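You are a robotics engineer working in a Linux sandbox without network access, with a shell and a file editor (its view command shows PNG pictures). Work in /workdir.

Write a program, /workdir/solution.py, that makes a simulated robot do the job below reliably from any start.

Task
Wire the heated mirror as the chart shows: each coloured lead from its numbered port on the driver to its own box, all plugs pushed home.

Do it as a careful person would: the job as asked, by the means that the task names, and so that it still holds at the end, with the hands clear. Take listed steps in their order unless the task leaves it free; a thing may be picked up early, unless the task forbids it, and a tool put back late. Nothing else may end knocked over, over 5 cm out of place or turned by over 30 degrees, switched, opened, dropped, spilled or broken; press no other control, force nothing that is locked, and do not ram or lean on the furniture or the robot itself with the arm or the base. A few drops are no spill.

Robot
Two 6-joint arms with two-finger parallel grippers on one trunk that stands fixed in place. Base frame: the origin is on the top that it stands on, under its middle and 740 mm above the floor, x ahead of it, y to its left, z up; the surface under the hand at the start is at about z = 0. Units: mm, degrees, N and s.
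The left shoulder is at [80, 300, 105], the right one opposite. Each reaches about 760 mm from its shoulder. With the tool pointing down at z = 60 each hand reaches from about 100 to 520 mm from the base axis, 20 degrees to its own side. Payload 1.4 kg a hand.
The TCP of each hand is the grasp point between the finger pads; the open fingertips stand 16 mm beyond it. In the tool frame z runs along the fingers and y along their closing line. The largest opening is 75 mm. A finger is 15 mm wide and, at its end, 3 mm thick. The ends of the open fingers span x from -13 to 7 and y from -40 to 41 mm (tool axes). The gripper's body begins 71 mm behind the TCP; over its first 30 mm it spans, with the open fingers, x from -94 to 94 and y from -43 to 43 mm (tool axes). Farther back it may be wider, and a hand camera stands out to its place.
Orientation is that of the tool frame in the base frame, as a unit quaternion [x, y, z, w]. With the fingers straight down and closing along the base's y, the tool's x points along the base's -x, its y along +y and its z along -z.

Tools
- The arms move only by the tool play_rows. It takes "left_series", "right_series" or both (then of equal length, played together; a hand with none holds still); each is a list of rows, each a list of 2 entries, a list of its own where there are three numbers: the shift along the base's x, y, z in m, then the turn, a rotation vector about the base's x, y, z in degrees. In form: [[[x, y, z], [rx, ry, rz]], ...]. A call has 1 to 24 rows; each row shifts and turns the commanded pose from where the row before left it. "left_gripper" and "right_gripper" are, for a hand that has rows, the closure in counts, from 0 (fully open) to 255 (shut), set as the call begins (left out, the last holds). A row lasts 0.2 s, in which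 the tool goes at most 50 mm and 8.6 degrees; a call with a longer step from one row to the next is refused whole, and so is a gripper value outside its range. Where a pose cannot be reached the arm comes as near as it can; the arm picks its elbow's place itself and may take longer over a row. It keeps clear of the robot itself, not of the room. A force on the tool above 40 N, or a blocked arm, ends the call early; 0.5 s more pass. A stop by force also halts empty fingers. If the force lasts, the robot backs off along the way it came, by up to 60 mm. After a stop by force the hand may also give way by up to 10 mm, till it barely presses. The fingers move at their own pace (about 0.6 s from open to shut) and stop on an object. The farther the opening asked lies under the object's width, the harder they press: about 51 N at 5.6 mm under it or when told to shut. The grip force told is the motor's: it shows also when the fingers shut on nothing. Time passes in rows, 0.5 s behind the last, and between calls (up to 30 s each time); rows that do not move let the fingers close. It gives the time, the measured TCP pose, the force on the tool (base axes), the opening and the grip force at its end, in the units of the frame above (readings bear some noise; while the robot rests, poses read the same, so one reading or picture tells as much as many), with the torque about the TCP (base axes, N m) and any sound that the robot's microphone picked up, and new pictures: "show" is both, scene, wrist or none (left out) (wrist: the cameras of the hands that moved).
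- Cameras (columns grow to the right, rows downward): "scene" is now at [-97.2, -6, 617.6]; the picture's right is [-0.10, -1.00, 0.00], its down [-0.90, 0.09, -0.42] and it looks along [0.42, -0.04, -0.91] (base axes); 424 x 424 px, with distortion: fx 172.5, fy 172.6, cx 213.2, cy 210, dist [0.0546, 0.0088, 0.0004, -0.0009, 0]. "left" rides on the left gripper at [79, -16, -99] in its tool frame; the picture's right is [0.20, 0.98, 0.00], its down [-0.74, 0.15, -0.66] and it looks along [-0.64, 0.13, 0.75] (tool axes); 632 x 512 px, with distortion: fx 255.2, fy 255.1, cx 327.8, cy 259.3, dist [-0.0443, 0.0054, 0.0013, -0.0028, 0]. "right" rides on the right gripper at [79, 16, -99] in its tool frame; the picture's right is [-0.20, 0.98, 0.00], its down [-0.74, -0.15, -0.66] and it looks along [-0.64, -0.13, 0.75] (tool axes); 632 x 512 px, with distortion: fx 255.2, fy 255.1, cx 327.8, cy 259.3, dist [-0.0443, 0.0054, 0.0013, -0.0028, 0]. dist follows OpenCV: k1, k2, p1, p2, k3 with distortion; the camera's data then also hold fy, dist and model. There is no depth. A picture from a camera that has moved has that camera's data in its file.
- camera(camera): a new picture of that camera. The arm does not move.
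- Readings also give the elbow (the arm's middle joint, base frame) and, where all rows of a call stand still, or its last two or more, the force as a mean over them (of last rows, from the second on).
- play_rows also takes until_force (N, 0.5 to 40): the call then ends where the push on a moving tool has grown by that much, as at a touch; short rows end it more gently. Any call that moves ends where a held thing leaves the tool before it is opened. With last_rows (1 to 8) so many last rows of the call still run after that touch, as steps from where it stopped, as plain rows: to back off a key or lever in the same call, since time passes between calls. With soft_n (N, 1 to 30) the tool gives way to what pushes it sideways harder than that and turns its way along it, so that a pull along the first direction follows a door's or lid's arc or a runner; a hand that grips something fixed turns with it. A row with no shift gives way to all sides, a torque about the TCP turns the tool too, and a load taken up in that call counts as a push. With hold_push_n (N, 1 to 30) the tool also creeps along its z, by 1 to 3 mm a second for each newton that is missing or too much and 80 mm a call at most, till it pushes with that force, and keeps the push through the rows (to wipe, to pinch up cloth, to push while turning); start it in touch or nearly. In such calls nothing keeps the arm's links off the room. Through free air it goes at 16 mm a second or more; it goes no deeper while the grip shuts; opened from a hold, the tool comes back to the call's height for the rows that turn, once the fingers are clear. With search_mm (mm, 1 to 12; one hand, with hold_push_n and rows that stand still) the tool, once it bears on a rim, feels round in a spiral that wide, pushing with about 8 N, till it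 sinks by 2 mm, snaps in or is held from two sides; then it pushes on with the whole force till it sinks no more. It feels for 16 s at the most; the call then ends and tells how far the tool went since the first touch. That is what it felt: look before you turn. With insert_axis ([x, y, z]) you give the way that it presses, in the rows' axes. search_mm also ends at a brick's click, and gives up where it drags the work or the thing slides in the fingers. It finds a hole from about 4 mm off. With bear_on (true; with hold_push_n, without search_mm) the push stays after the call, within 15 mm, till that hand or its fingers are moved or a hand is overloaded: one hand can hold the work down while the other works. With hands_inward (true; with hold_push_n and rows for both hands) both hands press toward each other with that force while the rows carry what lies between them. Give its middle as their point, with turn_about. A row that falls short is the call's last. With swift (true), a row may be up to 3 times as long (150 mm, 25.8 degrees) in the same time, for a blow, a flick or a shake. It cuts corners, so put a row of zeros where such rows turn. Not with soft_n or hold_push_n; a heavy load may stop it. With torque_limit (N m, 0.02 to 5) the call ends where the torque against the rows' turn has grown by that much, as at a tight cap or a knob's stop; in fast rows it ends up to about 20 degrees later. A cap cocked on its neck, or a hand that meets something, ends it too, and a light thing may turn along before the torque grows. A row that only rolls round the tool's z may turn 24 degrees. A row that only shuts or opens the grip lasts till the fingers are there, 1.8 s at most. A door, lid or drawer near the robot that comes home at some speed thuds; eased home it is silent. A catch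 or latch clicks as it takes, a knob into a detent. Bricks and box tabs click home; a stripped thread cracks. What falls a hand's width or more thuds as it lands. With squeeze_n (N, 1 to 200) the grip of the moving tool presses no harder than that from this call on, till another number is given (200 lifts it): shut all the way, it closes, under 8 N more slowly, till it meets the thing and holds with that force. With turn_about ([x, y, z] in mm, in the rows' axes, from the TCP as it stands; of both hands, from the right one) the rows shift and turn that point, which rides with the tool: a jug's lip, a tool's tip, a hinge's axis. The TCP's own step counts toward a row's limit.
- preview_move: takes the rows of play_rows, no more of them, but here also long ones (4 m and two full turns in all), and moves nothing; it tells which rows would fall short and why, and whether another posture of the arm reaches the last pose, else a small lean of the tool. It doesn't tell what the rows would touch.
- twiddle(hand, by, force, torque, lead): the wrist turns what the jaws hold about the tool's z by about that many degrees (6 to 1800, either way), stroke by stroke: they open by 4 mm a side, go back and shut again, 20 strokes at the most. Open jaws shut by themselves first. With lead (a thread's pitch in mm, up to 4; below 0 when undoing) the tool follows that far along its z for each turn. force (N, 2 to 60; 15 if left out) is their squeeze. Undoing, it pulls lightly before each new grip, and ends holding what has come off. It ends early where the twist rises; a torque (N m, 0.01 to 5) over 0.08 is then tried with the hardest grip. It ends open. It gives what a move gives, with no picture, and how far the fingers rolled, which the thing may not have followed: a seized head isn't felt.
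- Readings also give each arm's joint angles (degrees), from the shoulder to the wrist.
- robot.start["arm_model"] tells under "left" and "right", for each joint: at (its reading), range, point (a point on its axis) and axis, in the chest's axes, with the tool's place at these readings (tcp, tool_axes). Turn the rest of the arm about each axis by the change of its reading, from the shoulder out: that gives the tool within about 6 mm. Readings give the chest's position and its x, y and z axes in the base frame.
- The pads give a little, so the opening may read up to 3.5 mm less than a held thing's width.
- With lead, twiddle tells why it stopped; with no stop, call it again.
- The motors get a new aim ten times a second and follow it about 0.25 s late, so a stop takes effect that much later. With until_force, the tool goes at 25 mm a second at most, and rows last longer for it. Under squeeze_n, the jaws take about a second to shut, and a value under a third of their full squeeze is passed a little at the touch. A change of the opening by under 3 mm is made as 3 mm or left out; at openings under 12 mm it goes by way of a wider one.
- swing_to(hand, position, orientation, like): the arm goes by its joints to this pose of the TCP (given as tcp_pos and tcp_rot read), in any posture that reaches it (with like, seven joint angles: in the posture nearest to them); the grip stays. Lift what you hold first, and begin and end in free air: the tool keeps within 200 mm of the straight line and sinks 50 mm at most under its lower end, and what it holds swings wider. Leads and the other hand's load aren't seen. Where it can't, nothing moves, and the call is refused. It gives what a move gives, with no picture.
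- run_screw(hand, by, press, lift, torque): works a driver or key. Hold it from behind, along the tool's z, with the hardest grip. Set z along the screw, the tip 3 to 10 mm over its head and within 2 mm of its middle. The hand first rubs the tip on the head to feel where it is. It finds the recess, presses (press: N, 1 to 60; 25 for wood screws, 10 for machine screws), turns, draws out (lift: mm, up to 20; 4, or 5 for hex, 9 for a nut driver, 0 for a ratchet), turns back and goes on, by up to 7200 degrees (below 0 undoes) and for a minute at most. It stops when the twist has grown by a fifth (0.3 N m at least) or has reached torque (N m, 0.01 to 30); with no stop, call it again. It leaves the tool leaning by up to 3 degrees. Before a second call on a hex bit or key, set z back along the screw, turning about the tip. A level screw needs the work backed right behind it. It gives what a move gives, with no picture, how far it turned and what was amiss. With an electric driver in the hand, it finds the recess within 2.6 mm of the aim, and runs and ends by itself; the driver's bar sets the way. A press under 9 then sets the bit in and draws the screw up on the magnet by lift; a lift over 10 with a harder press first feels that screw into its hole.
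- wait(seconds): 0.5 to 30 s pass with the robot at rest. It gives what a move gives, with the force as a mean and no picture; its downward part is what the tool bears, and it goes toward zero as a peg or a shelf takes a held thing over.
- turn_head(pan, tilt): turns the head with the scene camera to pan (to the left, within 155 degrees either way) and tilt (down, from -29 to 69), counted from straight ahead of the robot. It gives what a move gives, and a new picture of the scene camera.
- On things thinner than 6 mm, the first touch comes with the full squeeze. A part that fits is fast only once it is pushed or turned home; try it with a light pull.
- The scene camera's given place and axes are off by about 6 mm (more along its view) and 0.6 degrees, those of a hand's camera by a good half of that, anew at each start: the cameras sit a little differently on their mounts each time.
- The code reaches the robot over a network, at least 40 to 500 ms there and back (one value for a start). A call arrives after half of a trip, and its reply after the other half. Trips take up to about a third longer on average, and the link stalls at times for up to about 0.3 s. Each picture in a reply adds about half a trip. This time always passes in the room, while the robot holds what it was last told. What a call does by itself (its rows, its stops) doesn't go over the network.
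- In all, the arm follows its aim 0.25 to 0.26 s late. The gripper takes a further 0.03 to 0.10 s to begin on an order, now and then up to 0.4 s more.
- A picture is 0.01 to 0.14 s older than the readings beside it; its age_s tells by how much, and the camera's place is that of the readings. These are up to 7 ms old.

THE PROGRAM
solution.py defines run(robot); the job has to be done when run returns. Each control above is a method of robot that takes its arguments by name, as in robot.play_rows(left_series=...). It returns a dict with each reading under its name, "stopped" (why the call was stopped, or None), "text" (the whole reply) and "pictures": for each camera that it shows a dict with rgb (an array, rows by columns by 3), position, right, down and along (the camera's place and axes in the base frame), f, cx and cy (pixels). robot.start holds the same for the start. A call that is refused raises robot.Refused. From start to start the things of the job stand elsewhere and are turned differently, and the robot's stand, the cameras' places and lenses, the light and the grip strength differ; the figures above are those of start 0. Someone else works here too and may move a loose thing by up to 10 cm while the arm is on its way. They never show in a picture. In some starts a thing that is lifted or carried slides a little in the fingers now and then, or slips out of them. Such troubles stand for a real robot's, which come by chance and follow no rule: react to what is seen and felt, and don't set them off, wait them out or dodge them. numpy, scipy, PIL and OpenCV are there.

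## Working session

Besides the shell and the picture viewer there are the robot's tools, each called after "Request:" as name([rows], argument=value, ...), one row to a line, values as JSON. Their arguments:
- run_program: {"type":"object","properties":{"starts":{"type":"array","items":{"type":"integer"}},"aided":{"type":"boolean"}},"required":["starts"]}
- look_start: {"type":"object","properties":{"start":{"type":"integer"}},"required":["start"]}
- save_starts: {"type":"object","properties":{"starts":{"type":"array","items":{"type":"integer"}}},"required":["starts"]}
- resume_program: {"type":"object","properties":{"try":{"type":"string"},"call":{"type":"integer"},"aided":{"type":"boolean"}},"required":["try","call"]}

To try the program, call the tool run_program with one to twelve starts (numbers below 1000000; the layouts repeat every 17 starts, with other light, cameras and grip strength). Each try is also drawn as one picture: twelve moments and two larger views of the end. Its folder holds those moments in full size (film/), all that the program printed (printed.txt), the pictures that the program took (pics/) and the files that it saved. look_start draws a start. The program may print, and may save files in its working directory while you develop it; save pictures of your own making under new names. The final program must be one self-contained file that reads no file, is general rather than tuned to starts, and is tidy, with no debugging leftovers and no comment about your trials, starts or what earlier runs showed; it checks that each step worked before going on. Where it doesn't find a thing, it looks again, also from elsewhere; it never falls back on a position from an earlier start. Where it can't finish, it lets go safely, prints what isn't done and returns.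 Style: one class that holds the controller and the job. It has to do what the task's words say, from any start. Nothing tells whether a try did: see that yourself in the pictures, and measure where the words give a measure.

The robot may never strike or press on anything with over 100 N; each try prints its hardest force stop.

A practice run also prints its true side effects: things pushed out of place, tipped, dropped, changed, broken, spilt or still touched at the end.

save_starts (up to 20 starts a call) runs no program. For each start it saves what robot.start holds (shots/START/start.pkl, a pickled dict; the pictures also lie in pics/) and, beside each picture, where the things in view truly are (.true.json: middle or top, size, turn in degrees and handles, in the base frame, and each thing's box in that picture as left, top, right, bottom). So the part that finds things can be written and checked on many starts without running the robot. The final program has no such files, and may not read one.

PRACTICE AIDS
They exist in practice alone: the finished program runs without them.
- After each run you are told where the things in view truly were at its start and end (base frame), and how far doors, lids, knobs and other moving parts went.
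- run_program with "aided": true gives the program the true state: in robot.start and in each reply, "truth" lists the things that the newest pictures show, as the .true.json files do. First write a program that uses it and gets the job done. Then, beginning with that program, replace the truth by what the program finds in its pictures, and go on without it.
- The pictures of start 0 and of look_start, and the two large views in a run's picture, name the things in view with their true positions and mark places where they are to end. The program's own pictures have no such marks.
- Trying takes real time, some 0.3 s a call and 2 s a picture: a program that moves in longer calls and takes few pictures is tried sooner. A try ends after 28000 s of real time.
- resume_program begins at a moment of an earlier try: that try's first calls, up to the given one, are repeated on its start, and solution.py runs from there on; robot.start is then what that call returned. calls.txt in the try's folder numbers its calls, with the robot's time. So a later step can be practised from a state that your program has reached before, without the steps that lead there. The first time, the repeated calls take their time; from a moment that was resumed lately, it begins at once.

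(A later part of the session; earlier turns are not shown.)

```bash
cd /workdir && sed -n 1,480p part_b.py
```

```text
# ---------------------------------------------------------------- planning

def grip_on(forward, tilt):
    """The tool in the frame of a plug that it holds, with the pin pointing away from the camera or toward it."""
    return (shifted(-4.5, 0, 2.2 - BODY[2]) @ turned(z=0 if forward else 180) @ turned(y=180 - tilt)
            @ shifted(*-FINGERTIP))


GRIPS = [SimpleNamespace(hand=hand, forward=forward, pose=grip_on(forward, tilt), cost=cost) for hand in SIDES
         for forward, tilt, cost in ((True, 20, 0.0), (False, 0, 0.1), (False, -20, 0.25), (False, 15, 0.2))]
# The corners of the slightly opened gripper, in the tool's frame.
GRIPPER_CORNERS = np.array([(x, side * y, z) for side in (1, -1) for back, front, y, z in (
    (-5, 3, 16, 16), (-17, 7, 19, 0), (-29, 8, 21, -13), (-40, 8, 28, -30), (-94, 94, 43, -71)) for x in (back, front)])
# Poses on the glass in which a plug may be laid, and the cells of the map of what lies there.
SPOTS = np.array([flat_pose(x, y, GLASS_Z + BODY[2], heading) for x in range(-110, 11, 15)
                  for y in range(-150, 151, 15) for heading in range(0, 360, 12)])
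CELL = 3.0
CELLS = np.dstack(np.broadcast_arrays(*np.ogrid[-180:180:CELL, -240:240:CELL], GLASS_Z + 2))
# Where on the glass the free hand may hold the mirror down, and how it may stand there.
BRACE_POINTS = np.array([(x, y, GLASS_Z) for x in range(-110, 51, 40) for y in range(-160, 161, 40)])
BRACE_STANCES = np.array([turned(y=-lean) @ turned(z=roll) @ turned(y=180) @ shifted(*-FINGERTIP)
                          for lean in (0, 15, 30) for roll in (0, -75, 75)])
LEANS = (0, 10, -10, 20, -20, 30, -30)
PIN_ROOT = (BODY[0] + 6, 0, 0)
FIRM_PUSH = 30
# Try after try at a socket: how far beside the hole's middle the pin aims, and the forces of the pushes.
TRIES = ((0, (14, 20, 26)), (0, (16, 22, 30)), (1.4, (16, 24, 33)), (-1.4, (16, 24, 33)), (0, (16, 28, 33)))
# The pin aims this far above the hole's middle, as it sinks a little under a push.
AIM_ABOVE = 1.3
# How far a plug is rocked, up and down, under a hard push.
ROCKING = 4.5
# The part of its cord's bend by which a plug that was laid down turns back.
SPRING_BACK = 0.55


def seat_of(name):
    """The pose of a plug that is home in this socket, in the mirror's frame."""
    return socket_pose(name) @ shifted(-BODY[0] - 0.3)


def box_distance(points):
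    outside = np.maximum(np.maximum(BOXES[:, 0] - points[..., None, :], points[..., None, :] - BOXES[:, 1]), 0)
    return norm(outside, axis=-1).min((-2, -1))


def cell_distance(taken, points):
    """How near each set of points comes to the taken cells of the map."""
    distance = CELL * np.minimum(cv2.distanceTransform((~taken).astype(np.uint8), cv2.DIST_L2, 5), 100)
    index = np.clip(np.round((points - CELLS[0, 0])[..., :2] / CELL).astype(int), 0, np.array(taken.shape) - 1)
    return distance[index[..., 0], index[..., 1]].min(-1)


def shortfall(value, wanted):
    return np.maximum(wanted - value, 0)


def holding_force(push, touch=1.0):
    """The force with which the free hand keeps the mirror from sliding under a push: down and against it."""
    return (9 * touch + 0.55 * norm(push, axis=-1, keepdims=True)) * [0, 0, -1] - 0.42 * push


def winding_costs(joints, plugs, middle):
    """For each grip and each count of turns of its wrist, a cost at those plugs' poses that do not have that count.

    A plug that is moved at one count keeps within half a turn of the middle heading, so its cord gets no loop.
    """
    headings = middle + wrapped(heading_of(plugs[:, :3, 0].T) - middle)
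    turns = joints[..., 0] + joints[..., 5] + [[0 if grip.forward else 180] for grip in GRIPS] - headings
    return 3.0 * (np.round(turns / 360)[:, None] != [[-1], [0], [1]])


def push_aims(push, shares, nods):
    """The aims of a hand that pushes with these shares of its force and nods round the pin's root.

    They lead the soft arm by just so much that the wrist stays as it is.
    """
    tools = tool_pose(push.hand, push.joints) @ shifted(*push.point) @ spun(1, nods) @ shifted(*-push.point)
    aims = tool_pose(push.hand, loaded(push.hand, joints_for(push.hand, tools), push.point, np.outer(shares, push.force)))
    aims[:, :3, 3] += np.outer(shares, 6 * push.force / norm(push.force))
    return list(aims)


def brace_aims(push, joints, shares, touches):
    """The aims of the other hand, which holds against that push from these joint angles."""
    force = holding_force(np.outer(shares, push.force), np.array(touches)[:, None])
    return list(tool_pose(OTHER[push.hand], loaded(OTHER[push.hand], joints, FINGERTIP, force)))


def rows_along(path):
    return [[((b[:3, 3] - a[:3, 3]) / 1000).tolist(), turn_of(b @ inv(a)).tolist()] for a, b in zip(path, path[1:])]


# ---------------------------------------------------------------- the job

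OPEN, SHUT = 160, 255
TRAVEL_Z, CARRY_Z = 115.0, 84.0
CORD_LENGTH = 400.0
HELD_DOUBT = (3, 1, 3, 1, 5, 2)
# Blur makes a held plug look nearer and raises its nose, by this much.
SIGHT_OFFSETS = (1.8, 1.2)
REST = [[0, 0, 0], [0, 0, 0]]
TIME_ALLOWED = 5000.0


class Setback(Exception):
    """A step that did not work out."""


class MirrorWirer:
    def __init__(self, robot):
        self.robot = robot
        self.state = robot.start
        self.sounds = ''
        # Learnt as the job goes: how far each arm's six joints are off their readings; the mirror's x, y, heading.
        self.estimate = np.zeros(15)
        self.covariance = np.diag([2, 2, 2, 3, 3, 3.5] * 2 + [15, 15, 3]) ** 2
        self.residual = {hand: np.eye(4) for hand in SIDES}
        self.tool_in_camera = {}
        self.held = None
        self.wiring = {}
        self.order = list(COLOURS)
        self.origins = {}
        self.last_seen = {}
        self.seated = {}
        self.snapped = set()
        self.hanging = {}
        self.endings = {}
        self.laid = []
        self.failures = Counter()
        self.fumbles = Counter()
        self.cords = {colour: np.zeros(CELLS.shape[:2], bool) for colour in COLOURS}

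    # ---- readings and beliefs

    def call(self, name, **arguments):
        try:
            reply = getattr(self.robot, name)(**arguments)
        except self.robot.Refused as refusal:
            raise Setback(f'{name} was refused: {refusal}') from None
        if 'time' in reply:
            self.state = reply
        self.sounds += str(reply.get('heard') or '')
        return reply

    @property
    def mirror(self):
        return flat_pose(*self.estimate[12:14], 0, self.estimate[14])

    def offsets(self, hand, estimate=None):
        return (self.estimate if estimate is None else estimate)[slice(0, 6) if hand == 'left' else slice(6, 12)]

    def read_pose(self, hand):
        return frame(Rotation.from_quat(self.state[hand + '_tcp_rot']).as_matrix(), self.state[hand + '_tcp_pos'])

    def read_joints(self, hand):
        return joints_for(hand, self.read_pose(hand))

    def gap(self, hand):
        return self.state[hand + '_finger_gap']

    def tool(self, hand):
        """Where the tool is believed to be."""
        return tool_pose(hand, self.read_joints(hand) + self.offsets(hand)) @ self.residual[hand]

    def joints(self, hand, poses):
        """The joint readings at which the tool is believed to be at these poses."""
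        return joints_for(hand, poses @ inv(self.residual[hand])) - self.offsets(hand)

    def on_glass(self, point, margin=0.0):
        return (np.abs(moved(inv(self.mirror), (*point[:2], 0))[:2]) < np.add(GLASS_HALF, margin)).all()

    # ---- moving

    def route(self, hand, goals, pace):
        """Readings that take the tool through these poses: straight where they lie near, else by the joints."""
        path = [self.read_pose(hand)]
        for goal in goals:
            start, end = joints_for(hand, path[-1]), self.joints(hand, goal)
            if room_in(end).min() < -5:
                raise Setback(f'the {hand} arm cannot reach its goal')
            trial = tool_pose(hand, np.linspace(start, end, 9))
            count = 1 + int(8 * max(max(norm(b[:3, 3] - a[:3, 3]) / pace, norm(turn_of(b @ inv(a))) / 7)
                                    for a, b in zip(trial, trial[1:])))
            poses = tool_pose(hand, np.linspace(start, end, count + 1))
            line = np.linspace(path[-1][:3, 3], poses[-1, :3, 3], count + 1)
            straight = slice(0 if norm((line[-1] - line[0])[:2]) < 80 else 2, 3)
            poses[:, straight, 3] = line[:, straight]
            path += list(poses[1:])
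        return path

    def play(self, hand, rows, closure=None):
        options = {} if closure is None else {hand + '_gripper': closure}
        for first in range(0, len(rows), 24):
            if self.call('play_rows', **{hand + '_series': rows[first:first + 24]}, **options)['stopped']:
                raise Setback(f'the {hand} hand was stopped: {self.state["stopped"]}')

    def go(self, hand, *goals, pace=30.0, closure=None):
        path = self.route(hand, goals, pace)
        self.play(hand, rows_along(path), closure)
        if norm((self.read_pose(hand) - path[-1])[:3, 3]) > 35:
            raise Setback(f'the {hand} hand did not arrive')

    def within_reach(self, paths):
        """Whether the robot can follow these paths, given by hand, without coming too near itself."""
        reply = self.call('preview_move', **{hand + '_series': rows_along(path) for hand, path in paths.items()})
        return 'fall short' not in reply['text']

    def sketch(self, hand, goals, count):
        """So many readings along the route through these poses."""
        path = self.route(hand, goals, 30.0)
        return [path[index] for index in np.linspace(0, len(path) - 1, count).astype(int)]

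    def eased(self, hand, pose, height=0.0):
        """The pose, leaning outward just as far as the arm needs to reach it.

        Given a height, it is also lifted to that and taken clear of the arm's base.
        """
        heading = heading_of(pose[:3, 3] - arm_base(hand))
        poses = turned(z=heading) @ spun(1, -np.arange(0, 61, 3)) @ turned(z=-heading) @ pose
        poses[:, :3, 3] = (*pose[:2, 3], max(pose[2, 3], height))
        if height:
            poses[:, :3, 3] += np.outer(1.5 * shortfall(base_clearance(hand, poses), 25), turned(z=heading)[:3, 0])
        return poses[np.argmax(np.minimum(room_in(self.joints(hand, poses))[:, :5].min(1), 3))]

    def arch(self, hand, goal, height=TRAVEL_Z):
        """Up, across and down again."""
        return self.eased(hand, self.tool(hand), height), self.eased(hand, goal, height), self.eased(hand, goal)

    def travel(self, hand, goal, **options):
        self.park(OTHER[hand])
        self.go(hand, *self.arch(hand, goal), **options)

    def park(self, hand):
        goal = flat_pose(*arm_base(hand)[:2], 150, 75 * SIDES[hand]) @ shifted(250) @ turned(y=170)
        if norm(self.tool(hand)[:3, 3] - goal[:3, 3]) > 40:
            self.go(hand, *self.arch(hand, goal, CARRY_Z + 10), pace=40.0)

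    def work_fingers(self, hand, closure):
        self.play(hand, [REST] * 3, closure)

    # ---- looking

    def picture(self, camera):
        return make_view(self.call('camera', camera=camera)['pictures'][camera])

    def look(self, hand, spreads=(13,)):
        """A picture from the hand, with the camera's pose.

        The mirror is sought within each of the spreads in turn; where it is seen, the beliefs are corrected.
        """
        view, camera = self.picture(hand), self.tool_in_camera[hand] @ inv(self.tool(hand))
        view.blinds = [solid for side in SIDES for solid in gripper_solids(camera @ self.tool(side), self.gap(side))]
        view.registered = False
        for spread in spreads:
            view.fit = fit_mirror(view, camera @ self.mirror, spread)
            surprise = norm((inv(view.fit.pose) - inv(camera @ self.mirror))[:3] @ self.tool_in_camera[hand][:, 3])
            least = 0.52 if surprise < 3 else 0.66
            view.registered = view.fit.good > 50 + min(2 * surprise, 50) and view.fit.share > least
            if view.registered and view.fit.share > least + 0.08:
                break
        if view.registered:
            self.learn(hand, view.fit)
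        view.camera = self.tool(hand) @ inv(self.tool_in_camera[hand])
        if view.registered:
            self.map_cords(view)
            view.blinds += box_solids(inv(view.camera) @ self.mirror)
        return view

    def look_at_mirror(self, hand):
        """A picture that ought to show the mirror. If it does not, the head looks whether that has been moved."""
        view, believed = self.look(hand, (13, 39)), (self.estimate.copy(), self.covariance.copy())
        if not view.registered and self.spot_mirror_in(self.head_view(0, 58)):
            view = self.look(hand, (39,))
            if not view.registered:
                self.estimate, self.covariance = believed
        return view

    def learn(self, hand, fit):
        """A Kalman step with the tool's pose as seen against the mirror."""
        seen, joints = inv(fit.pose) @ self.tool_in_camera[hand], self.read_joints(hand)

        def miss(estimate):
            mirror = flat_pose(*estimate[12:14], 0, estimate[14])
            expected = inv(mirror) @ tool_pose(hand, joints + self.offsets(hand, estimate))
            return np.r_[seen[:3, 3] - expected[:3, 3], turn_of(seen @ inv(expected))]

        error = miss(self.estimate)
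        slopes = np.array([error - miss(self.estimate + step / 10) for step in np.eye(15)]).T * 10
        lever = np.block([[np.eye(3), np.cross(np.eye(3), seen[:3, 3]).T], [np.zeros((3, 3)), np.degrees(np.eye(3))]])
        sight_noise = 2 * lever @ fit.covariance @ lever.T
        noise = sight_noise + np.diag([1.5, 1.5, 1.5, 0.4, 0.4, 0.4]) ** 2
        if error @ inv(slopes @ self.covariance @ slopes.T + noise) @ error > 30:
            self.covariance[12:, 12:] += np.diag([30, 30, 8]) ** 2
        weight = inv(slopes @ self.covariance @ slopes.T + noise)
        gain = self.covariance @ slopes.T @ weight
        self.estimate = self.estimate + gain @ error
        self.covariance += np.diag([0.02] * 12 + [0.2, 0.2, 0.05]) ** 2 - gain @ slopes @ self.covariance
        flaw = sight_noise @ weight @ error
        seen = frame((turned(*-flaw[3:]) @ seen)[:3, :3], seen[:3, 3] - flaw[:3])
        self.residual[hand] = inv(tool_pose(hand, joints + self.offsets(hand))) @ self.mirror @ seen

    def map_cords(self, view):
        """Notes which cells of the glass in view have a lead on them."""
        cells, pose = CELLS.reshape(-1, 3), inv(view.camera) @ self.mirror
        points, eye = moved(pose, cells), inv(pose)[:3, 3]
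        pixels = project(view, points)
        seen = ((pixels > 2) & (pixels < np.array(view.rgb.shape[1::-1]) - 3)).all(1) & (points[:, 2] > 30)
        seen &= (norm(points, axis=1) < 2 * eye[2]) & ~hidden(view.blinds, points, np.zeros(3))
        for colour in COLOURS:
            if not (self.held and self.held.colour == colour):
                self.cords[colour].reshape(-1)[seen] = sample(colour_mask(view, colour), pixels)[seen] > 0.4

    def overlook(self, point):
        """Looks down on a point of the table, with the hand that is out already if that is near enough."""
        on_glass = self.on_glass(point)
        point = 0.75 * point[:2] + 0.25 * self.mirror[:2, 3] if on_glass else point[:2]
        hand = min(SIDES, key=lambda hand: norm(point - arm_base(hand)[:2])
                   + 0.15 * norm(point - self.tool(hand)[:2, 3]))
        way = point - arm_base(hand)[:2]
        above = flat_pose(*arm_base(hand)[:2], 140, heading_of(way)) @ shifted(np.clip(norm(way), 190, 430))
        self.travel(hand, above @ turned(y=180), closure=OPEN)
        return self.look_at_mirror(hand) if on_glass else self.look(hand)

    def head_view(self, pan, tilt):
        return make_view(self.call('turn_head', pan=pan, tilt=tilt)['pictures']['scene'])

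    def spot_mirror_in(self, scene):
        place, score = spot_mirror(scene)
        if score > 0.3:
            self.estimate[12:] = place
            self.covariance[12:, 12:] += np.diag([15, 15, 3]) ** 2
        return score > 0.3

    def scene_views(self):
        """Pictures from the head, turned another way each time, with the arms out of the way."""
        for hand in SIDES:
            self.park(hand)
        for pan, tilt in ((0, 58), (20, 50), (-15, 50), (35, 62), (0, 40), (-35, 62), (10, 66), (30, 40)):
            yield self.head_view(pan, tilt)

    def find_mirror(self):
        """Spots the mirror from the head, then measures it, and where each camera sits, from the hands."""
        for scene in self.scene_views():
            if self.spot_mirror_in(scene) and all(self.calibrate(hand) for hand in SIDES):
                return scene
        raise Setback('the mirror was not found')

    def calibrate(self, hand):
        for x, y in ((-20, 50), (-50, 90), (10, 20)):
            point = moved(self.mirror, (x, SIDES[hand] * y, 130))
            self.travel(hand, flat_pose(*point, heading_of(point - arm_base(hand))) @ turned(y=180), closure=0)
            if hand not in self.tool_in_camera:
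                view = self.picture(hand)
                fit = fit_fingers(view, inv(view.pose) @ self.read_pose(hand), self.gap(hand))
                if fit.share < 0.75:
                    continue
                self.tool_in_camera[hand] = fit.pose
            if self.look(hand, (39,)).registered:
                return True
        return False

    def find_wiring(self):
        """Reads the chart till two pictures agree."""
        readings = []
        for scene in self.scene_views():
            reading = read_chart(scene)
            if reading and reading in readings:
                self.wiring = reading
                return
            readings.append(reading)
        raise Setback('the chart could not be read')

    # ---- finding plugs

    def grounds(self, view, pixel):
        """What may be under a plug at this pixel: a box, the glass, or a board or the wooden table."""
        high, low = (on_plane(view, view.camera, pixel, z + BODY[2])[0] for z in (BOX_TOP, GLASS_Z))
        boxes = [(BOX_TOP, 1.0)] if box_distance(moved(inv(self.mirror), [high])) < BODY[2] + 1 else []
        if self.on_glass(low, 6):
            return boxes + [(GLASS_Z, 0.5)]
        ring = sample(view.rgb, project(view, moved(inv(view.camera), low + 22 * np.roll(ROUND, -1, 1))), 1.0)
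        return boxes + [(BOARD_Z * np.mean(ring[:, 0] < 1.3 * ring[:, 2]), 1.5)]

    def depth_in(self, view, colour, name):
        """How far short of home a plug of this colour sits in a socket; None if the picture shows none there."""
        seat = inv(view.camera) @ self.mirror @ seat_of(name)
        fits = [fit_plug(view, colour, seat @ shifted(x) @ turned(x=roll), (3, 1, 1.5, 12, 5, 3))
                for x, roll in product((0, -6), (0, 20, -20))]
        fit = max(fits, key=lambda fit: fit.good)
        if fit.share < 0.5 or plug_likeness(view, colour, fit.pose, 1)[0] < 0.3:
            return None
        eye, nose = inv(seat)[:3, 3], moved(inv(seat) @ fit.pose, (BODY[0], 0, 0))
        nose += (eye - nose) * nose[2] / (nose[2] - eye[2])
        return BODY[0] - nose[0] if abs(nose[1]) < 3 else None

    def loose_in(self, view, colour):
        """The poses of the plugs of a colour that lie about in a picture."""
        raised = [self.mirror @ seat_of(name) for name in self.wiring[colour] if name in self.seated]
        lying = [plug.pose for plug in find_plugs(view, colour, self.grounds)]
        return [pose for pose in lying if not any(in_line(view, pose, other) for other in raised)]

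    def seek(self, colour):
        """Finds a loose plug: where it is expected, else where the head sees one, else anywhere round the mirror."""
        def places():
            if colour in self.last_seen:
                yield self.last_seen[colour]
            yield from spot_plugs(next(self.scene_views()), colour)[:4]
            for y, x in product((70, -70, 230, -230, 390, -390, 530, -530), (-90, 50)):
                yield moved(self.mirror, (x, y, 0))

        for place in places():
            found = [pose for pose in self.loose_in(self.overlook(place), colour) if norm(pose[:2, 3] - place[:2]) < 190]
            if found:
                return min(found, key=lambda pose: norm(pose[:2, 3] - self.mirror[:2, 3]))
        raise Setback(f'no loose {colour} plug was found')

    def follow(self, view, colour, expected, within):
        """A loose plug's pose from a close picture; None if it is no longer near where it is expected."""
        poses = self.loose_in(view, colour)
        ground = self.grounds(view, project(view, moved(inv(view.camera), expected[:3, 3])))[-1]
        tracked = fit_lying(view, colour, expected, *ground)
        if tracked.share > 0.55 and tracked.likeness > 0.1:
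            poses += [] if any(in_line(view, tracked.pose, pose) for pose in poses) else [tracked.pose]
        near = [pose for pose in poses if norm(pose[:2, 3] - expected[:2, 3]) < within]
        return min(near, key=lambda pose: norm(pose[:2, 3] - expected[:2, 3]), default=None)

    def hanging_in(self, name, lean=0):
        """The pose of the plug that was left part way in this socket, turned round its pin as a hand will hold it."""
        return self.mirror @ seat_of(name) @ shifted(-self.hanging[name]) @ turned(x=lean)

    # ---- planning

    def grip_cost(self, grip, plugs, play=0):
        """What it costs to have the grip on plugs lying like this, if they may yet turn by play degrees."""
        tools = plugs @ grip.pose
        room, base = room_in(self.joints(grip.hand, tools)), base_clearance(grip.hand, tools)
        clear = box_distance(points_of(inv(self.mirror) @ tools, GRIPPER_CORNERS))
        cost = (0.03 * shortfall(room[..., 5], 8 + play) + 0.03 * shortfall(room[..., :5].min(-1), 8)
                + 0.1 * shortfall(clear, 6) + 0.03 * shortfall(base, 25) + grip.cost)
        return np.where((room.min(-1) > 2) & (clear > 0) & (base > -10), cost, np.inf)

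    def braces(self, hand, name):
        """The poses in which a hand can hold the mirror against a push into this socket, and what they cost."""
        points, seat = moved(self.mirror, BRACE_POINTS), self.mirror @ seat_of(name)
        poses = spun(2, heading_of((points - arm_base(hand)).T))
        poses[:, :3, 3] = points
        poses = (poses[:, None] @ BRACE_STANCES).reshape(-1, 4, 4)
        joints = self.joints(hand, poses)
        aims = loaded(hand, joints, FINGERTIP, holding_force(FIRM_PUSH * seat[:3, 0]))
        corners = points_of(inv(self.mirror) @ poses, GRIPPER_CORNERS)
        tips = points_of(inv(self.mirror) @ poses, [FINGERTIP])
        lever = (seat_of(name)[:3, 3] - 0.75 * tips[:, 0]) @ seat_of(name)[:3, 1]
        cost = (0.6 * (lever / 160) ** 2 + 1 + poses[:, 2, 2]
                + 0.05 * shortfall(cell_distance(np.any(list(self.cords.values()), axis=0), tips), 15))
        usable = ((room_in(joints).min(1) > 5) & (room_in(aims).min(1) > 2) & (box_distance(corners) > 6)
                  & (base_clearance(hand, tool_pose(hand, np.array([joints, aims]))).min(0) > 10))
        stages = np.array([self.joints(hand, shifted(z=CARRY_Z - 20) @ poses), joints, aims])
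        return SimpleNamespace(poses=poses[usable], cost=cost[usable], balls=arm_balls(hand, stages[:, usable]))

    def brace_costs(self, braces, push):
        """What each brace costs beside a hand that makes this push."""
        aims = loaded(push.hand, push.joints, push.point, push.force)
        own = arm_balls(push.hand, np.array([push.joints, push.joints, aims]))
        apart = norm(braces.balls[:, :, :, None] - own[:, None, None], axis=-1) - BALL_RADII[:, None] - BALL_RADII
        return braces.cost + 0.02 * shortfall(apart.min((0, 2, 3)), 45) + 0.1 * shortfall(apart.min((0, 2, 3)), 18)

    def has_room(self, push, brace, margin):
        """Whether the robot lets the hands go to a push and a brace and load them, even if nearer by margin."""
        other, shares = OTHER[push.hand], (0.25, 0.5, 0.75, 1)
        reaching = list(tool_pose(push.hand, np.linspace(self.read_joints(push.hand), push.joints, 6)))
        toward = (reaching[-1] - brace)[:2, 3]
        way = self.sketch(other, (*self.arch(other, shifted(z=25) @ brace, CARRY_Z + 10), brace), 15)
        way = [shifted(*min(index / 4, 1) * margin * toward / norm(toward)) @ pose for index, pose in enumerate(way)]
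        return self.within_reach({
            push.hand: reaching + reaching[-1:] * 14 + push_aims(push, shares, np.zeros(4)),
            other: way[:1] * 5 + way + brace_aims(push, joints_for(other, way[-1]), shares, np.ones(4))})

    def find_brace(self, braces, push, margin, count):
```

```bash
cd /workdir && sed -n 481,988p part_b.py
```

```text
        """The first of so many best braces for which the robot has room beside this push; None if there is none."""
        best = braces.poses[np.argsort(self.brace_costs(braces, push))[:count]]
        return next((brace for brace in best if self.has_room(push, brace, margin)), None)

    def planned_push(self, grip, name, lean, force=FIRM_PUSH):
        seat = self.mirror @ seat_of(name) @ turned(x=lean)
        return SimpleNamespace(hand=grip.hand, joints=self.joints(grip.hand, seat @ grip.pose),
                               point=moved(inv(grip.pose), PIN_ROOT), force=force * seat[:3, 0])

    def ending_cost(self, grip, name, lean, braces):
        """What it costs by the arms' model to push a plug into a socket with this grip, leaning round the pin."""
        push = self.planned_push(grip, name, lean)
        before = self.mirror @ seat_of(name) @ turned(x=lean) @ shifted(-35) @ grip.pose
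        joints = np.array([push.joints, self.joints(grip.hand, before)])
        aims = loaded(grip.hand, push.joints, push.point, push.force)
        room = min(room_in(joints).min() - 4, room_in(aims).min())
        base = base_clearance(grip.hand, tool_pose(grip.hand, np.array([*joints, aims]))).min()
        if room < 0 or base < -45:
            return np.inf
        return (self.brace_costs(braces, push).min(initial=np.inf) + 0.02 * abs(lean) + 0.03 * shortfall(room, 10)
                + 0.01 * shortfall(base, 20) + grip.cost)

    def weigh_endings(self, name):
        """Notes for each grip the cost of pushing a plug into this socket and the best lean round the pin.

        The robot is asked about the promising ones, as it keeps its arms clear of itself in its own way.
        """
        known = self.endings.get(name)
        if known and norm(moved(inv(known.mirror) @ self.mirror, BRACE_POINTS) - BRACE_POINTS, axis=1).max() < 20:
            return
        for hand in SIDES:
            self.park(hand)
        braces = {hand: self.braces(OTHER[hand], name) for hand in SIDES}
        modelled = np.array([[self.ending_cost(grip, name, lean, braces[grip.hand]) for lean in LEANS] for grip in GRIPS])
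        costs = modelled + 3
        for row, column in zip(*np.unravel_index(np.argsort(modelled, axis=None)[:24], costs.shape)):
            grip, cost = GRIPS[row], modelled[row, column]
            for force, extra in ((FIRM_PUSH, 0), (24, 1.2)):
                if cost + extra < min(costs[row].min(), costs.min() + 2):
                    push = self.planned_push(grip, name, LEANS[column], force)
                    if self.find_brace(braces[grip.hand], push, 12, 3) is not None:
                        costs[row, column] = cost + extra
        self.endings[name] = SimpleNamespace(mirror=self.mirror, costs=costs.min(1), leans=np.take(LEANS, costs.argmin(1)))

    def spot_costs(self, colour):
        """How ill each spot suits a plug of this lead: too near boxes, cords or plugs, or askew to its own cord."""
        body = points_of(SPOTS, [(x, 0, 0) for x in (-30, -15, 0, 12, 24)])
        others = np.any([self.cords[other] for other in COLOURS if other != colour], axis=0)
        lanes = np.concatenate([moved(seat_of(name), [(x, 0, -14) for x in range(-45, 15, 15)])
                                for name in self.seated] + [np.full((1, 3), 1000.0)])
        apart = norm(body[:, :, None] - lanes, axis=3).min((1, 2))
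        clear = np.minimum(box_distance(body), GLASS_HALF[0] + 8 + body[..., 0].min(1))
        cost = (0.08 * shortfall(cell_distance(others, body), 24) + 0.04 * shortfall(apart, 55)
                + 0.01 * shortfall(cell_distance(self.cords[colour], body), 16) + 0.03 * shortfall(clear, 40))
        cost += 0.01 * shortfall(15, np.abs(self.bends(colour))) + 0.004 * shortfall(230 + self.side(colour) * body[:, 2, 1], 170)
        for spot in self.laid:
            cost += 0.6 * ((norm((SPOTS - spot)[:, :2, 3], axis=1) < 60) & (SPOTS[:, :3, 0] @ spot[:3, 0] > 0.95))
        return np.where((clear > 18) & (apart > 22) & (np.abs(self.bends(colour)) < 110), cost, np.inf)

    def side(self, colour):
        """1 if a lead comes onto the mirror from the right, else -1."""
        return -np.sign(moved(inv(self.mirror), self.origins[colour][:3, 3])[1])

    def bends(self, colour):
        """How far a plug at each spot is turned from its cord, which trails in between the boxes at one side."""
        return wrapped(heading_of(SPOTS[:, :, 0].T) - heading_of((SPOTS[:, :2, 3] - (0, -230 * self.side(colour))).T))

    def plan(self, colour, plug, name):
        """For each grip, the best next move of a loose plug: into its socket, or to a spot for another grip.

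        Both plugs of a lead turn round the same way, by the near side, so the cord keeps its natural bight.
        """
        def winding(poses):
            joints = np.array([self.joints(grip.hand, poses @ grip.pose) for grip in GRIPS])
            return winding_costs(joints, poses, self.estimate[14] + 135 * self.side(colour))

        known, spots = self.endings[name], self.mirror @ SPOTS
        rests = spots @ spun(2, -SPRING_BACK * self.bends(colour))
        laying = winding(spots) + [[self.grip_cost(grip, spots)] for grip in GRIPS] + self.spot_costs(colour)
        taking = winding(rests) + [[self.grip_cost(grip, rests, 14)] for grip in GRIPS]
        here, home = np.moveaxis(winding(np.array([plug, self.mirror @ seat_of(name)])), -1, 0)
        endings = known.costs + [0.5 * self.failures[name, index] for index in range(len(GRIPS))]
        to_go = ending = endings[:, None] + home
        for _ in range(3):
            onward = 0.9 + (taking + to_go[..., None]).min((0, 1))
            to_go = np.minimum(to_go, (laying + onward).min(-1))
        moves = []
        for index, (grip, lean, count) in enumerate(zip(GRIPS, known.leans, here.argmin(1))):
            costs = laying[index, count] + onward
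            move = SimpleNamespace(index=index, hand=grip.hand, grip=grip.pose, lean=lean, spot=SPOTS[costs.argmin()],
                                   ends=ending[index, count] <= costs.min(),
                                   cost=self.grip_cost(grip, plug) + min(ending[index, count], costs.min()))
            if name in self.hanging:
                move.ends, move.cost = True, endings[index]
            move.cost += 0.7 * self.fumbles[index]
            moves.append(move)
        return moves

    # ---- handling plugs

    def take(self, colour, plug, move):
        """Picks up a lying plug that the hand hovers over. False if it is no longer there."""
        hand = move.hand
        self.go(hand, self.eased(hand, shifted(z=20) @ plug @ move.grip))
        plug = self.follow(self.look(hand, (0, 13) if self.on_glass(plug[:3, 3]) else ()), colour, plug, 12)
        if plug is None:
            return False
        self.grasp(colour, plug, move)
        if not self.on_glass(plug[:3, 3], 15):
            inward = self.mirror[:2, 3] - plug[:2, 3]
            self.go(hand, self.eased(hand, shifted(*12 * inward / norm(inward)) @ self.tool(hand), 65), pace=15.0)
        return True

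    def grasp(self, colour, plug, move, socket=None):
        """Steers the open fingers round a plug, which lies or hangs in a socket, and shuts them."""
        hand, on_glass = move.hand, self.on_glass(plug[:3, 3])
        for _ in range(4):
            self.go(hand, plug @ move.grip, pace=8.0)
            on_mirror = inv(self.mirror) @ plug
            view = self.look(hand, (0, 13) if on_glass else ())
            plug = self.mirror @ on_mirror
            if not socket:
                fit = fit_plug(view, colour, inv(view.camera) @ plug, (3, 3, 0.1, 0.2, 0.2, 5))
                plug = unrolled(view.camera @ fit.pose) if fit.share > 0.6 else plug
            if (np.abs((inv(plug) @ self.tool(hand) - move.grip)[:3, 3]) < (1.8, 3.0, 1.8)).all():
                break
        self.work_fingers(hand, SHUT)
        if self.gap(hand) < 22:
            self.hanging.pop(socket, None)
        if not 10.5 < self.gap(hand) < 22:
            self.release(hand)
            raise Setback(f'the fingers did not close on the {colour} plug')
        lay = inv(self.tool(hand)) @ plug
        pitch = np.degrees(np.arctan2(-lay[2, 0], lay[0, 0]))
        taken = shifted(lay[0, 3], 0, lay[2, 3]) @ turned(y=pitch) @ turned(x=180 if lay[0, 0] > 0 else 0)
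        sight = inv(self.tool_in_camera[hand] @ taken)[:3, 3]
        self.held = SimpleNamespace(hand=hand, colour=colour, move=move, taken=taken, pose=taken, socket=socket,
                                    sight=-sight / norm(sight), sightings=[], felt=0.0, trust=0.2 if view.registered else 0.6,
                                    secure=self.gap(hand) < 13.8)

    def fit_held(self, view, near):
        """The held plug's pose against the one in which it was taken; None if the picture does not show it."""
        held, camera = self.held, self.tool_in_camera[self.held.hand]
        fits = [fit_plug(view, held.colour, camera @ held.pose, HELD_DOUBT)]
        if fits[0].share < 0.55 and not near:
            fits += [fit_plug(view, held.colour, camera @ held.taken @ shifted(x, 0, z) @ turned(y=pitch), HELD_DOUBT)
                     for x, z, pitch in product((-6, 0, 6), (-4, 0, 4), (-20, 0, 20))]
        fit = max(fits, key=lambda fit: fit.good)
        return inv(camera @ held.taken) @ fit.pose if fit.share > 0.55 else None

    def note_slip(self, view):
        """Corrects where the plug sits in the fingers.

        A picture tells its direction well, but its distance and pitch less so. These count by how far it has slipped.
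        """
        held = self.held
        near = box_distance(moved(inv(self.mirror) @ self.held_plug(), [PIN_ROOT])) < 12
        slip = self.fit_held(view, near)
        if slip is None:
            return
        along = held.sight @ slip[:3, 3]
        across = slip[:3, 3] - along * held.sight
        if not (near and held.sightings and norm(across - held.sightings[-1][:3]) < 2):
            held.sightings = [earlier for earlier in held.sightings if norm(earlier[:3] - across) < 0.8]
            held.sightings.append(np.r_[across, np.add((along, turn_of(slip)[1]), SIGHT_OFFSETS)])
        along, pitch = np.median(held.sightings, axis=0)[3:]
        trust = held.trust + 0.15 * shortfall(1.5, norm(across))
        along *= min(trust + (along / 9) ** 2, 0.9)
        pitch *= min(trust + (pitch / 6) ** 2, 1.0)
        held.pose = held.taken @ shifted(*across + (along + held.felt) * held.sight) @ turned(y=pitch)
        tips = moved(inv(held.pose), FINGERTIP)
        held.secure = -12 < tips[0] < 2 and tips[2] < 0 and abs(pitch) < 12 and self.gap(held.hand) < 13.8

    def watch(self, spreads=None):
        """Looks at the mirror and the held plug. Tells whether the mirror was seen."""
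        hand = self.held.hand
        if self.gap(hand) < 10.5:
            raise Setback(f'the {self.held.colour} plug slipped out')
        view = self.look(hand, spreads) if spreads else self.look_at_mirror(hand)
        self.note_slip(view)
        return view.registered

    def held_plug(self):
        return self.tool(self.held.hand) @ self.held.pose

    def holding(self, pose):
        """The tool's pose that puts the held plug at this pose in the mirror's frame."""
        return self.mirror @ pose @ inv(self.held.pose)

    def slide(self, distance, pace):
        """Moves the held plug along its pin."""
        self.go(self.held.hand, self.held_plug() @ shifted(distance) @ inv(self.held.pose), pace=pace)

    def let_go(self, hand):
        held = self.held
        if held:
            self.last_seen[held.colour] = self.held_plug()[:3, 3]
            if held.socket:
                self.hanging[held.socket] = np.clip(PIN_LENGTH[held.colour] - self.tip_before(held.socket)[0], 1, 7)
        self.held = None
        self.work_fingers(hand, OPEN)

    def release(self, hand):
        """Opens the fingers and takes the hand away."""
        self.let_go(hand)
        self.park(OTHER[hand])
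        self.go(hand, self.tool(hand) @ shifted(z=-18), self.eased(hand, self.tool(hand) @ shifted(z=-55), 60), pace=20.0)

    def carry(self, goal):
        """Carries the held plug to a pose over the mirror: low, between the boxes and from behind.

        So the cord trails on the glass and does not come to hang before the sockets.
        """
        hand, base = self.held.hand, arm_base(self.held.hand)
        self.park(OTHER[hand])
        first, last = self.eased(hand, self.tool(hand), CARRY_Z), self.eased(hand, self.holding(goal))
        start = moved(inv(self.mirror), first[:3, 3])
        lane = -25 if self.held.colour in self.seated.values() else 5
        points = [start] + [(lane, np.copysign(y, start[1]), CARRY_Z) for y in (210, 110) if abs(start[1]) > y + 25]
        points = moved(self.mirror, points + [(*np.clip(moved(goal, (-50, 0, 0))[:2], (-60, -100), (0, 100)), CARRY_Z)])
        lengths = np.cumsum(norm(np.diff(points, axis=0), axis=1))
        joints, way = joints_for(hand, np.array([first, last])), [first]
        for point, share in zip(points[1:], np.minimum(1.3 * lengths / lengths[-1], 1)):
            pose = tool_pose(hand, (1 - share) * joints[0] + share * joints[1])
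            pose = turned(z=heading_of(point - base) - heading_of(pose[:3, 3] - base)) @ pose
            way.append(self.eased(hand, frame(pose[:3, :3], point)))
        free = (room_in(self.joints(hand, np.array(way))).min() > -5
                and self.within_reach({hand: self.sketch(hand, way + [last], 18)}))
        self.go(hand, *(way + [last] if free else self.arch(hand, last)), pace=22.0)

    def lay(self):
        """Lays the held plug on the glass, coming in along its pin so that the cord trails."""
        hand, spot = self.held.hand, self.held.move.spot
        self.carry(spot @ shifted(-20, 0, 50))
        self.watch()
        self.go(hand, self.holding(spot @ shifted(-12, 0, 10)), pace=15.0)
        self.watch((0, 13))
        self.go(hand, self.holding(spot @ shifted(z=0.3)), pace=5.0)
        self.laid.append(spot)
        self.release(hand)

    def put_down(self):
        """Lets go of the held plug where it is if its pin may be in a socket, else on the glass."""
        if self.gap(self.held.hand) < 10.5 or self.held.socket:
            self.release(self.held.hand)
        else:
            self.park(OTHER[self.held.hand])
            if box_distance(moved(inv(self.mirror) @ self.held_plug(), [PIN_ROOT])) < 12:
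                self.slide(-12, 6.0)
            self.lay()

    # ---- plugging in

    def tip_before(self, name):
        """Where the held pin's tip is, counted from the mouth of this socket."""
        return moved(inv(self.mirror @ socket_pose(name)) @ self.held_plug(), (BODY[0] + PIN_LENGTH[self.held.colour], 0, 0))

    def bring_before(self, name):
        """Carries the held plug to a little before its socket. False if it is not held well enough to go on."""
        held = self.held
        before = seat_of(name) @ shifted(-PIN_LENGTH[held.colour] - 24, 0, AIM_ABOVE) @ turned(x=held.move.lean)
        self.carry(shifted(z=40) @ before)
        if not (self.watch() and held.secure):
            return False
        for distance in (0, 9):
            self.go(held.hand, self.holding(before @ shifted(distance)), pace=12.0)
            self.watch((0, 13))
        return held.secure

    def line_up(self, name, aside):
        """Brings the pin's tip up to the hole along its axis. The joints stick and slip, so it looks at each step."""
        hand, axes, aim = self.held.hand, (self.mirror @ socket_pose(name))[:3, :3], (0, aside, AIM_ABOVE)
        tip, lead = self.tip_before(name) - aim, np.zeros(3)
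        for step in range(10):
            away = max(2.5, -0.45 * tip[0]) if norm(tip[1:]) < 2.5 or tip[0] < -6 else 6.0
            self.go(hand, shifted(*axes @ ((-away, 0, 0) - tip)) @ self.tool(hand), pace=4.0)
            seen, tip = self.watch((0, 13)), self.tip_before(name) - aim
            lead += (-away, 0, 0) - tip
            if not self.held.secure or norm(lead) > 18:
                return False
            if seen and tip[0] > -5 and norm(tip[1:]) < 0.7 + 0.1 * step:
                return True
        return False

    def push_from(self, tool, name, force):
        """The push into a socket from this pose of the tool that holds the plug."""
        hand = self.held.hand
        joints = self.joints(hand, tool)
        axis = (tool_pose(hand, joints) @ inv(tool) @ self.mirror @ socket_pose(name))[:3, 0]
        return SimpleNamespace(hand=hand, joints=joints, point=moved(self.held.pose, PIN_ROOT), force=force * axis)

    def brace(self, name):
        """Sets the free hand's shut fingers on the glass where they can hold the mirror against the push."""
        other = OTHER[self.held.hand]
        tool = self.holding(seat_of(name) @ shifted(-5) @ turned(x=self.held.move.lean))
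        braces = self.braces(other, name)
        for margin, force in ((12, FIRM_PUSH), (4, FIRM_PUSH), (4, 23)):
            brace = self.find_brace(braces, self.push_from(tool, name, force), margin, 12)
            if brace is not None:
                on_mirror = inv(self.mirror) @ brace
                self.go(other, *self.arch(other, shifted(z=25) @ brace, CARRY_Z + 10), closure=SHUT)
                self.look(other)
                self.go(other, self.mirror @ shifted(z=-3) @ on_mirror, pace=7.0)
                return
        raise Setback('the free hand cannot hold the mirror')

    def push(self, name, force, rocking):
        """One push along the pin, as near to this force as the arms have room for, let up again at once."""
        hand, other, rows = self.held.hand, OTHER[self.held.hand], range(23)
        shares = np.interp(rows, (2, 9, 12, 19), (0, 1, 1, 0))
        touches = np.interp(rows, (0, 2, 20, 22), (0, 1, 1, 0))
        nods = rocking * np.interp(rows, (0, 2, 9, 12, 19, 21), (0, -1, -1, 1, 1, 0))
        for less in range(0, 12, 2):
            push = self.push_from(self.tool(hand), name, force - less)
            paths = {hand: push_aims(push, shares, nods), other: brace_aims(push, self.read_joints(other), shares, touches)}
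            series = {side + '_series': rows_along(path) for side, path in paths.items()}
            if (norm(list(series.values()), axis=-1) < (0.049, 8.5)).all() and self.within_reach(paths):
                self.call('play_rows', **series)
                return
        raise Setback('the arms have no room to push')

    def drive_home(self, name, forces, rocking):
        """Pushes ever harder till the plug snaps home. Gives up if the pin has missed the hole."""
        for force in forces:
            self.push(name, force, rocking if force > 20 else 0)
            stopped = self.state['stopped']
            if 'snap' not in self.sounds:
                self.watch((13, 39))
            if 'snap' in self.sounds or stopped or self.tip_before(name)[0] < 2 or not self.held.secure:
                break
        return 'snap' in self.sounds

    def withdraw(self, name):
        """Pulls lightly on the plug. Tells whether it came away; if not, the pull is let up again."""
        def place():
            return moved(inv(self.mirror @ socket_pose(name)), self.tool(self.held.hand)[:3, 3])[0]

        start, depth = place(), np.clip(self.tip_before(name)[0], 0, PIN_LENGTH[self.held.colour])
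        self.slide(-depth - 15, 4.0)
        seen = self.watch((0, 13, 39))
        if seen and start - place() > depth + 5:
            self.held.socket = None
            return True
        self.slide(depth + 15 - (start - place()), 4.0)
        return False

    def note_miss(self, name, depth):
        """The pin has met the box's face when it seemed this deep in. That tells how far from the camera it is held."""
        held = self.held
        slope = (inv(self.mirror @ socket_pose(name)) @ self.tool(held.hand) @ held.taken)[0, :3] @ held.sight
        change = np.clip(-depth * slope / (slope ** 2 + 0.05), -8, 8) * (1.0 if depth < 2 else 0.5)
        held.felt += change
        held.pose = held.taken @ shifted(*change * held.sight) @ inv(held.taken) @ held.pose

    def insert(self, name):
        """Takes the held plug to its socket and pushes it home. If that fails, it is still held."""
        hand, colour, move = self.held.hand, self.held.colour, self.held.move
        if not (self.held.socket or self.bring_before(name)):
            return False
        self.brace(name)
        self.sounds = ''
        for count, (aside, forces) in enumerate(TRIES):
            if not self.held.socket:
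                if not self.line_up(name, aside):
                    return False
                self.held.socket = name
                self.slide(4 - self.tip_before(name)[0], 2.0)
            if self.drive_home(name, forces, ROCKING * (-1) ** count):
                return True
            depth = self.tip_before(name)[0]
            if self.withdraw(name):
                self.note_miss(name, depth)
                self.sounds = ''
            elif name in self.snapped and count and depth > PIN_LENGTH[colour] - 2.5:
                return True
            else:
                self.let_go(hand)
                self.grasp(colour, self.hanging_in(name, move.lean), move, name)
        return False

    # ---- the job itself

    def best_move(self, colour, plug, name):
        move = min(self.plan(colour, plug, name), key=lambda move: move.cost)
        if np.isinf(move.cost):
            raise Setback(f'no hand can take the {colour} plug where it is')
        return move

    def fetch(self, colour, name):
        """Finds a loose plug of a lead and takes it with the grip that suits it best. False if it has moved."""
        plug = self.seek(colour)
        self.origins.setdefault(colour, plug)
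        self.last_seen[colour] = plug[:3, 3]
        move = self.best_move(colour, plug, name)
        for _ in range(3):
            self.fumbles[move.index] += 1
            self.travel(move.hand, shifted(z=60) @ plug @ move.grip, closure=OPEN)
            view = self.look_at_mirror(move.hand) if self.on_glass(plug[:3, 3]) else self.look(move.hand, ())
            expected, plug = plug, self.follow(view, colour, plug, 40)
            if plug is None:
                break
            self.fumbles[move.index] -= 1
            moves = self.plan(colour, plug, name)
            move, best = moves[move.index], self.best_move(colour, plug, name)
            if move.cost < best.cost + 0.5 and expected[:3, 0] @ plug[:3, 0] > 0.8:
                self.fumbles[move.index] += 1
                return self.take(colour, plug, move)
            move = best
        return False

    def resume(self, colour, name):
        """Goes back to the plug that was left part way in a socket."""
        move = self.best_move(colour, self.hanging_in(name), name)
        self.fumbles[move.index] += 1
        self.travel(move.hand, shifted(z=50) @ self.hanging_in(name, move.lean) @ move.grip, closure=OPEN)
        if not self.look_at_mirror(move.hand).registered:
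            return False
        self.go(move.hand, self.eased(move.hand, shifted(z=20) @ self.hanging_in(name, move.lean) @ move.grip))
        self.look(move.hand, (0, 13))
        self.grasp(colour, self.hanging_in(name, move.lean), move, name)
        return True

    def advance(self, colour, name):
        """Moves a plug of a lead a step on: into its socket, or to where a better grip can take it."""
        self.weigh_endings(name)
        if not (self.resume if name in self.hanging else self.fetch)(colour, name):
            return
        move = self.held.move
        self.fumbles.clear()
        self.failures[name, move.index] += move.ends
        if move.ends and self.held.secure and self.insert(name):
            self.held, self.laid, self.seated[name] = None, [], colour
            self.snapped.add(name)
            self.expect_other_end(colour, name)
            self.release(move.hand)
        else:
            self.put_down()

    def expect_other_end(self, colour, name):
        """The lead's other plug has stayed where the lead lay, or has been drawn along as far as the cord needs."""
        tail = moved(self.mirror @ seat_of(name), (-50, 0, 0))
        way = self.origins[colour][:3, 3] - tail
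        self.last_seen[colour] = tail + way * min(1.0, (CORD_LENGTH - 20) / norm(way))

    def recover(self):
        """Puts down what is held and takes both hands away, as far as each of these steps is possible."""
        for step in (lambda: self.held and self.put_down(), lambda: self.held and self.release(self.held.hand),
                     lambda: self.park('left'), lambda: self.park('right'), lambda: self.park('left')):
            try:
                step()
            except Setback as setback:
                print(f'Setback: {setback}')

    def wire(self, colour):
        """Plugs in a lead, first at the driver, then at its box."""
        setbacks = 0
        for _ in range(16):
            names = [name for name in self.wiring[colour] if name not in self.seated]
            if not names or setbacks > 5 or self.state['time'] > TIME_ALLOWED:
                return
            try:
                self.advance(colour, names[0])
            except Setback as setback:
                print(f'Setback: {setback}')
                setbacks += 1
                self.recover()

    def looks_home(self, name):
        """Whether the plug in this socket is home, as seen from one place or another."""
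        sightings = 0
        for offset in ((0, 0, 0), (-45, 25, 0), (-45, -25, 0)):
            view = self.overlook(moved(self.mirror @ seat_of(name), offset))
            depth = self.depth_in(view, self.seated[name], name) if view.registered else None
            if depth is not None and depth < 3.5:
                return True
            sightings += view.registered
        return not sightings

    def inspect(self):
        """Looks at each plug that was pushed home. One that is no longer so counts as loose again."""
        for name in sorted(self.seated, key=lambda name: SOCKETS[name][1]):
            if not self.looks_home(name):
                self.last_seen[self.seated.pop(name)] = (self.mirror @ seat_of(name))[:3, 3]
                self.hanging[name] = 2.0

    def survey(self):
        self.find_wiring()
        scene = self.find_mirror()
        self.last_seen = {colour: place for colour in COLOURS for place in spot_plugs(scene, colour)[:1]}
        self.order.sort(key=lambda colour: norm(self.last_seen.get(colour, np.full(2, 2000))[:2] - self.mirror[:2, 3]))

    def work(self):
        for _ in range(3):
            for colour in self.order:
                self.wire(colour)
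            self.inspect()
            if len(self.seated) == len(SOCKETS):
                return

    def run(self):
        try:
            self.survey()
            self.work()
        except Setback as setback:
            print(f'Given up: {setback}')
        self.recover()
        missing = [name for name in SOCKETS if name not in self.seated]
        print(f'Not done: no plug is home in {", ".join(missing)}.' if missing else 'All plugs are home.')
```

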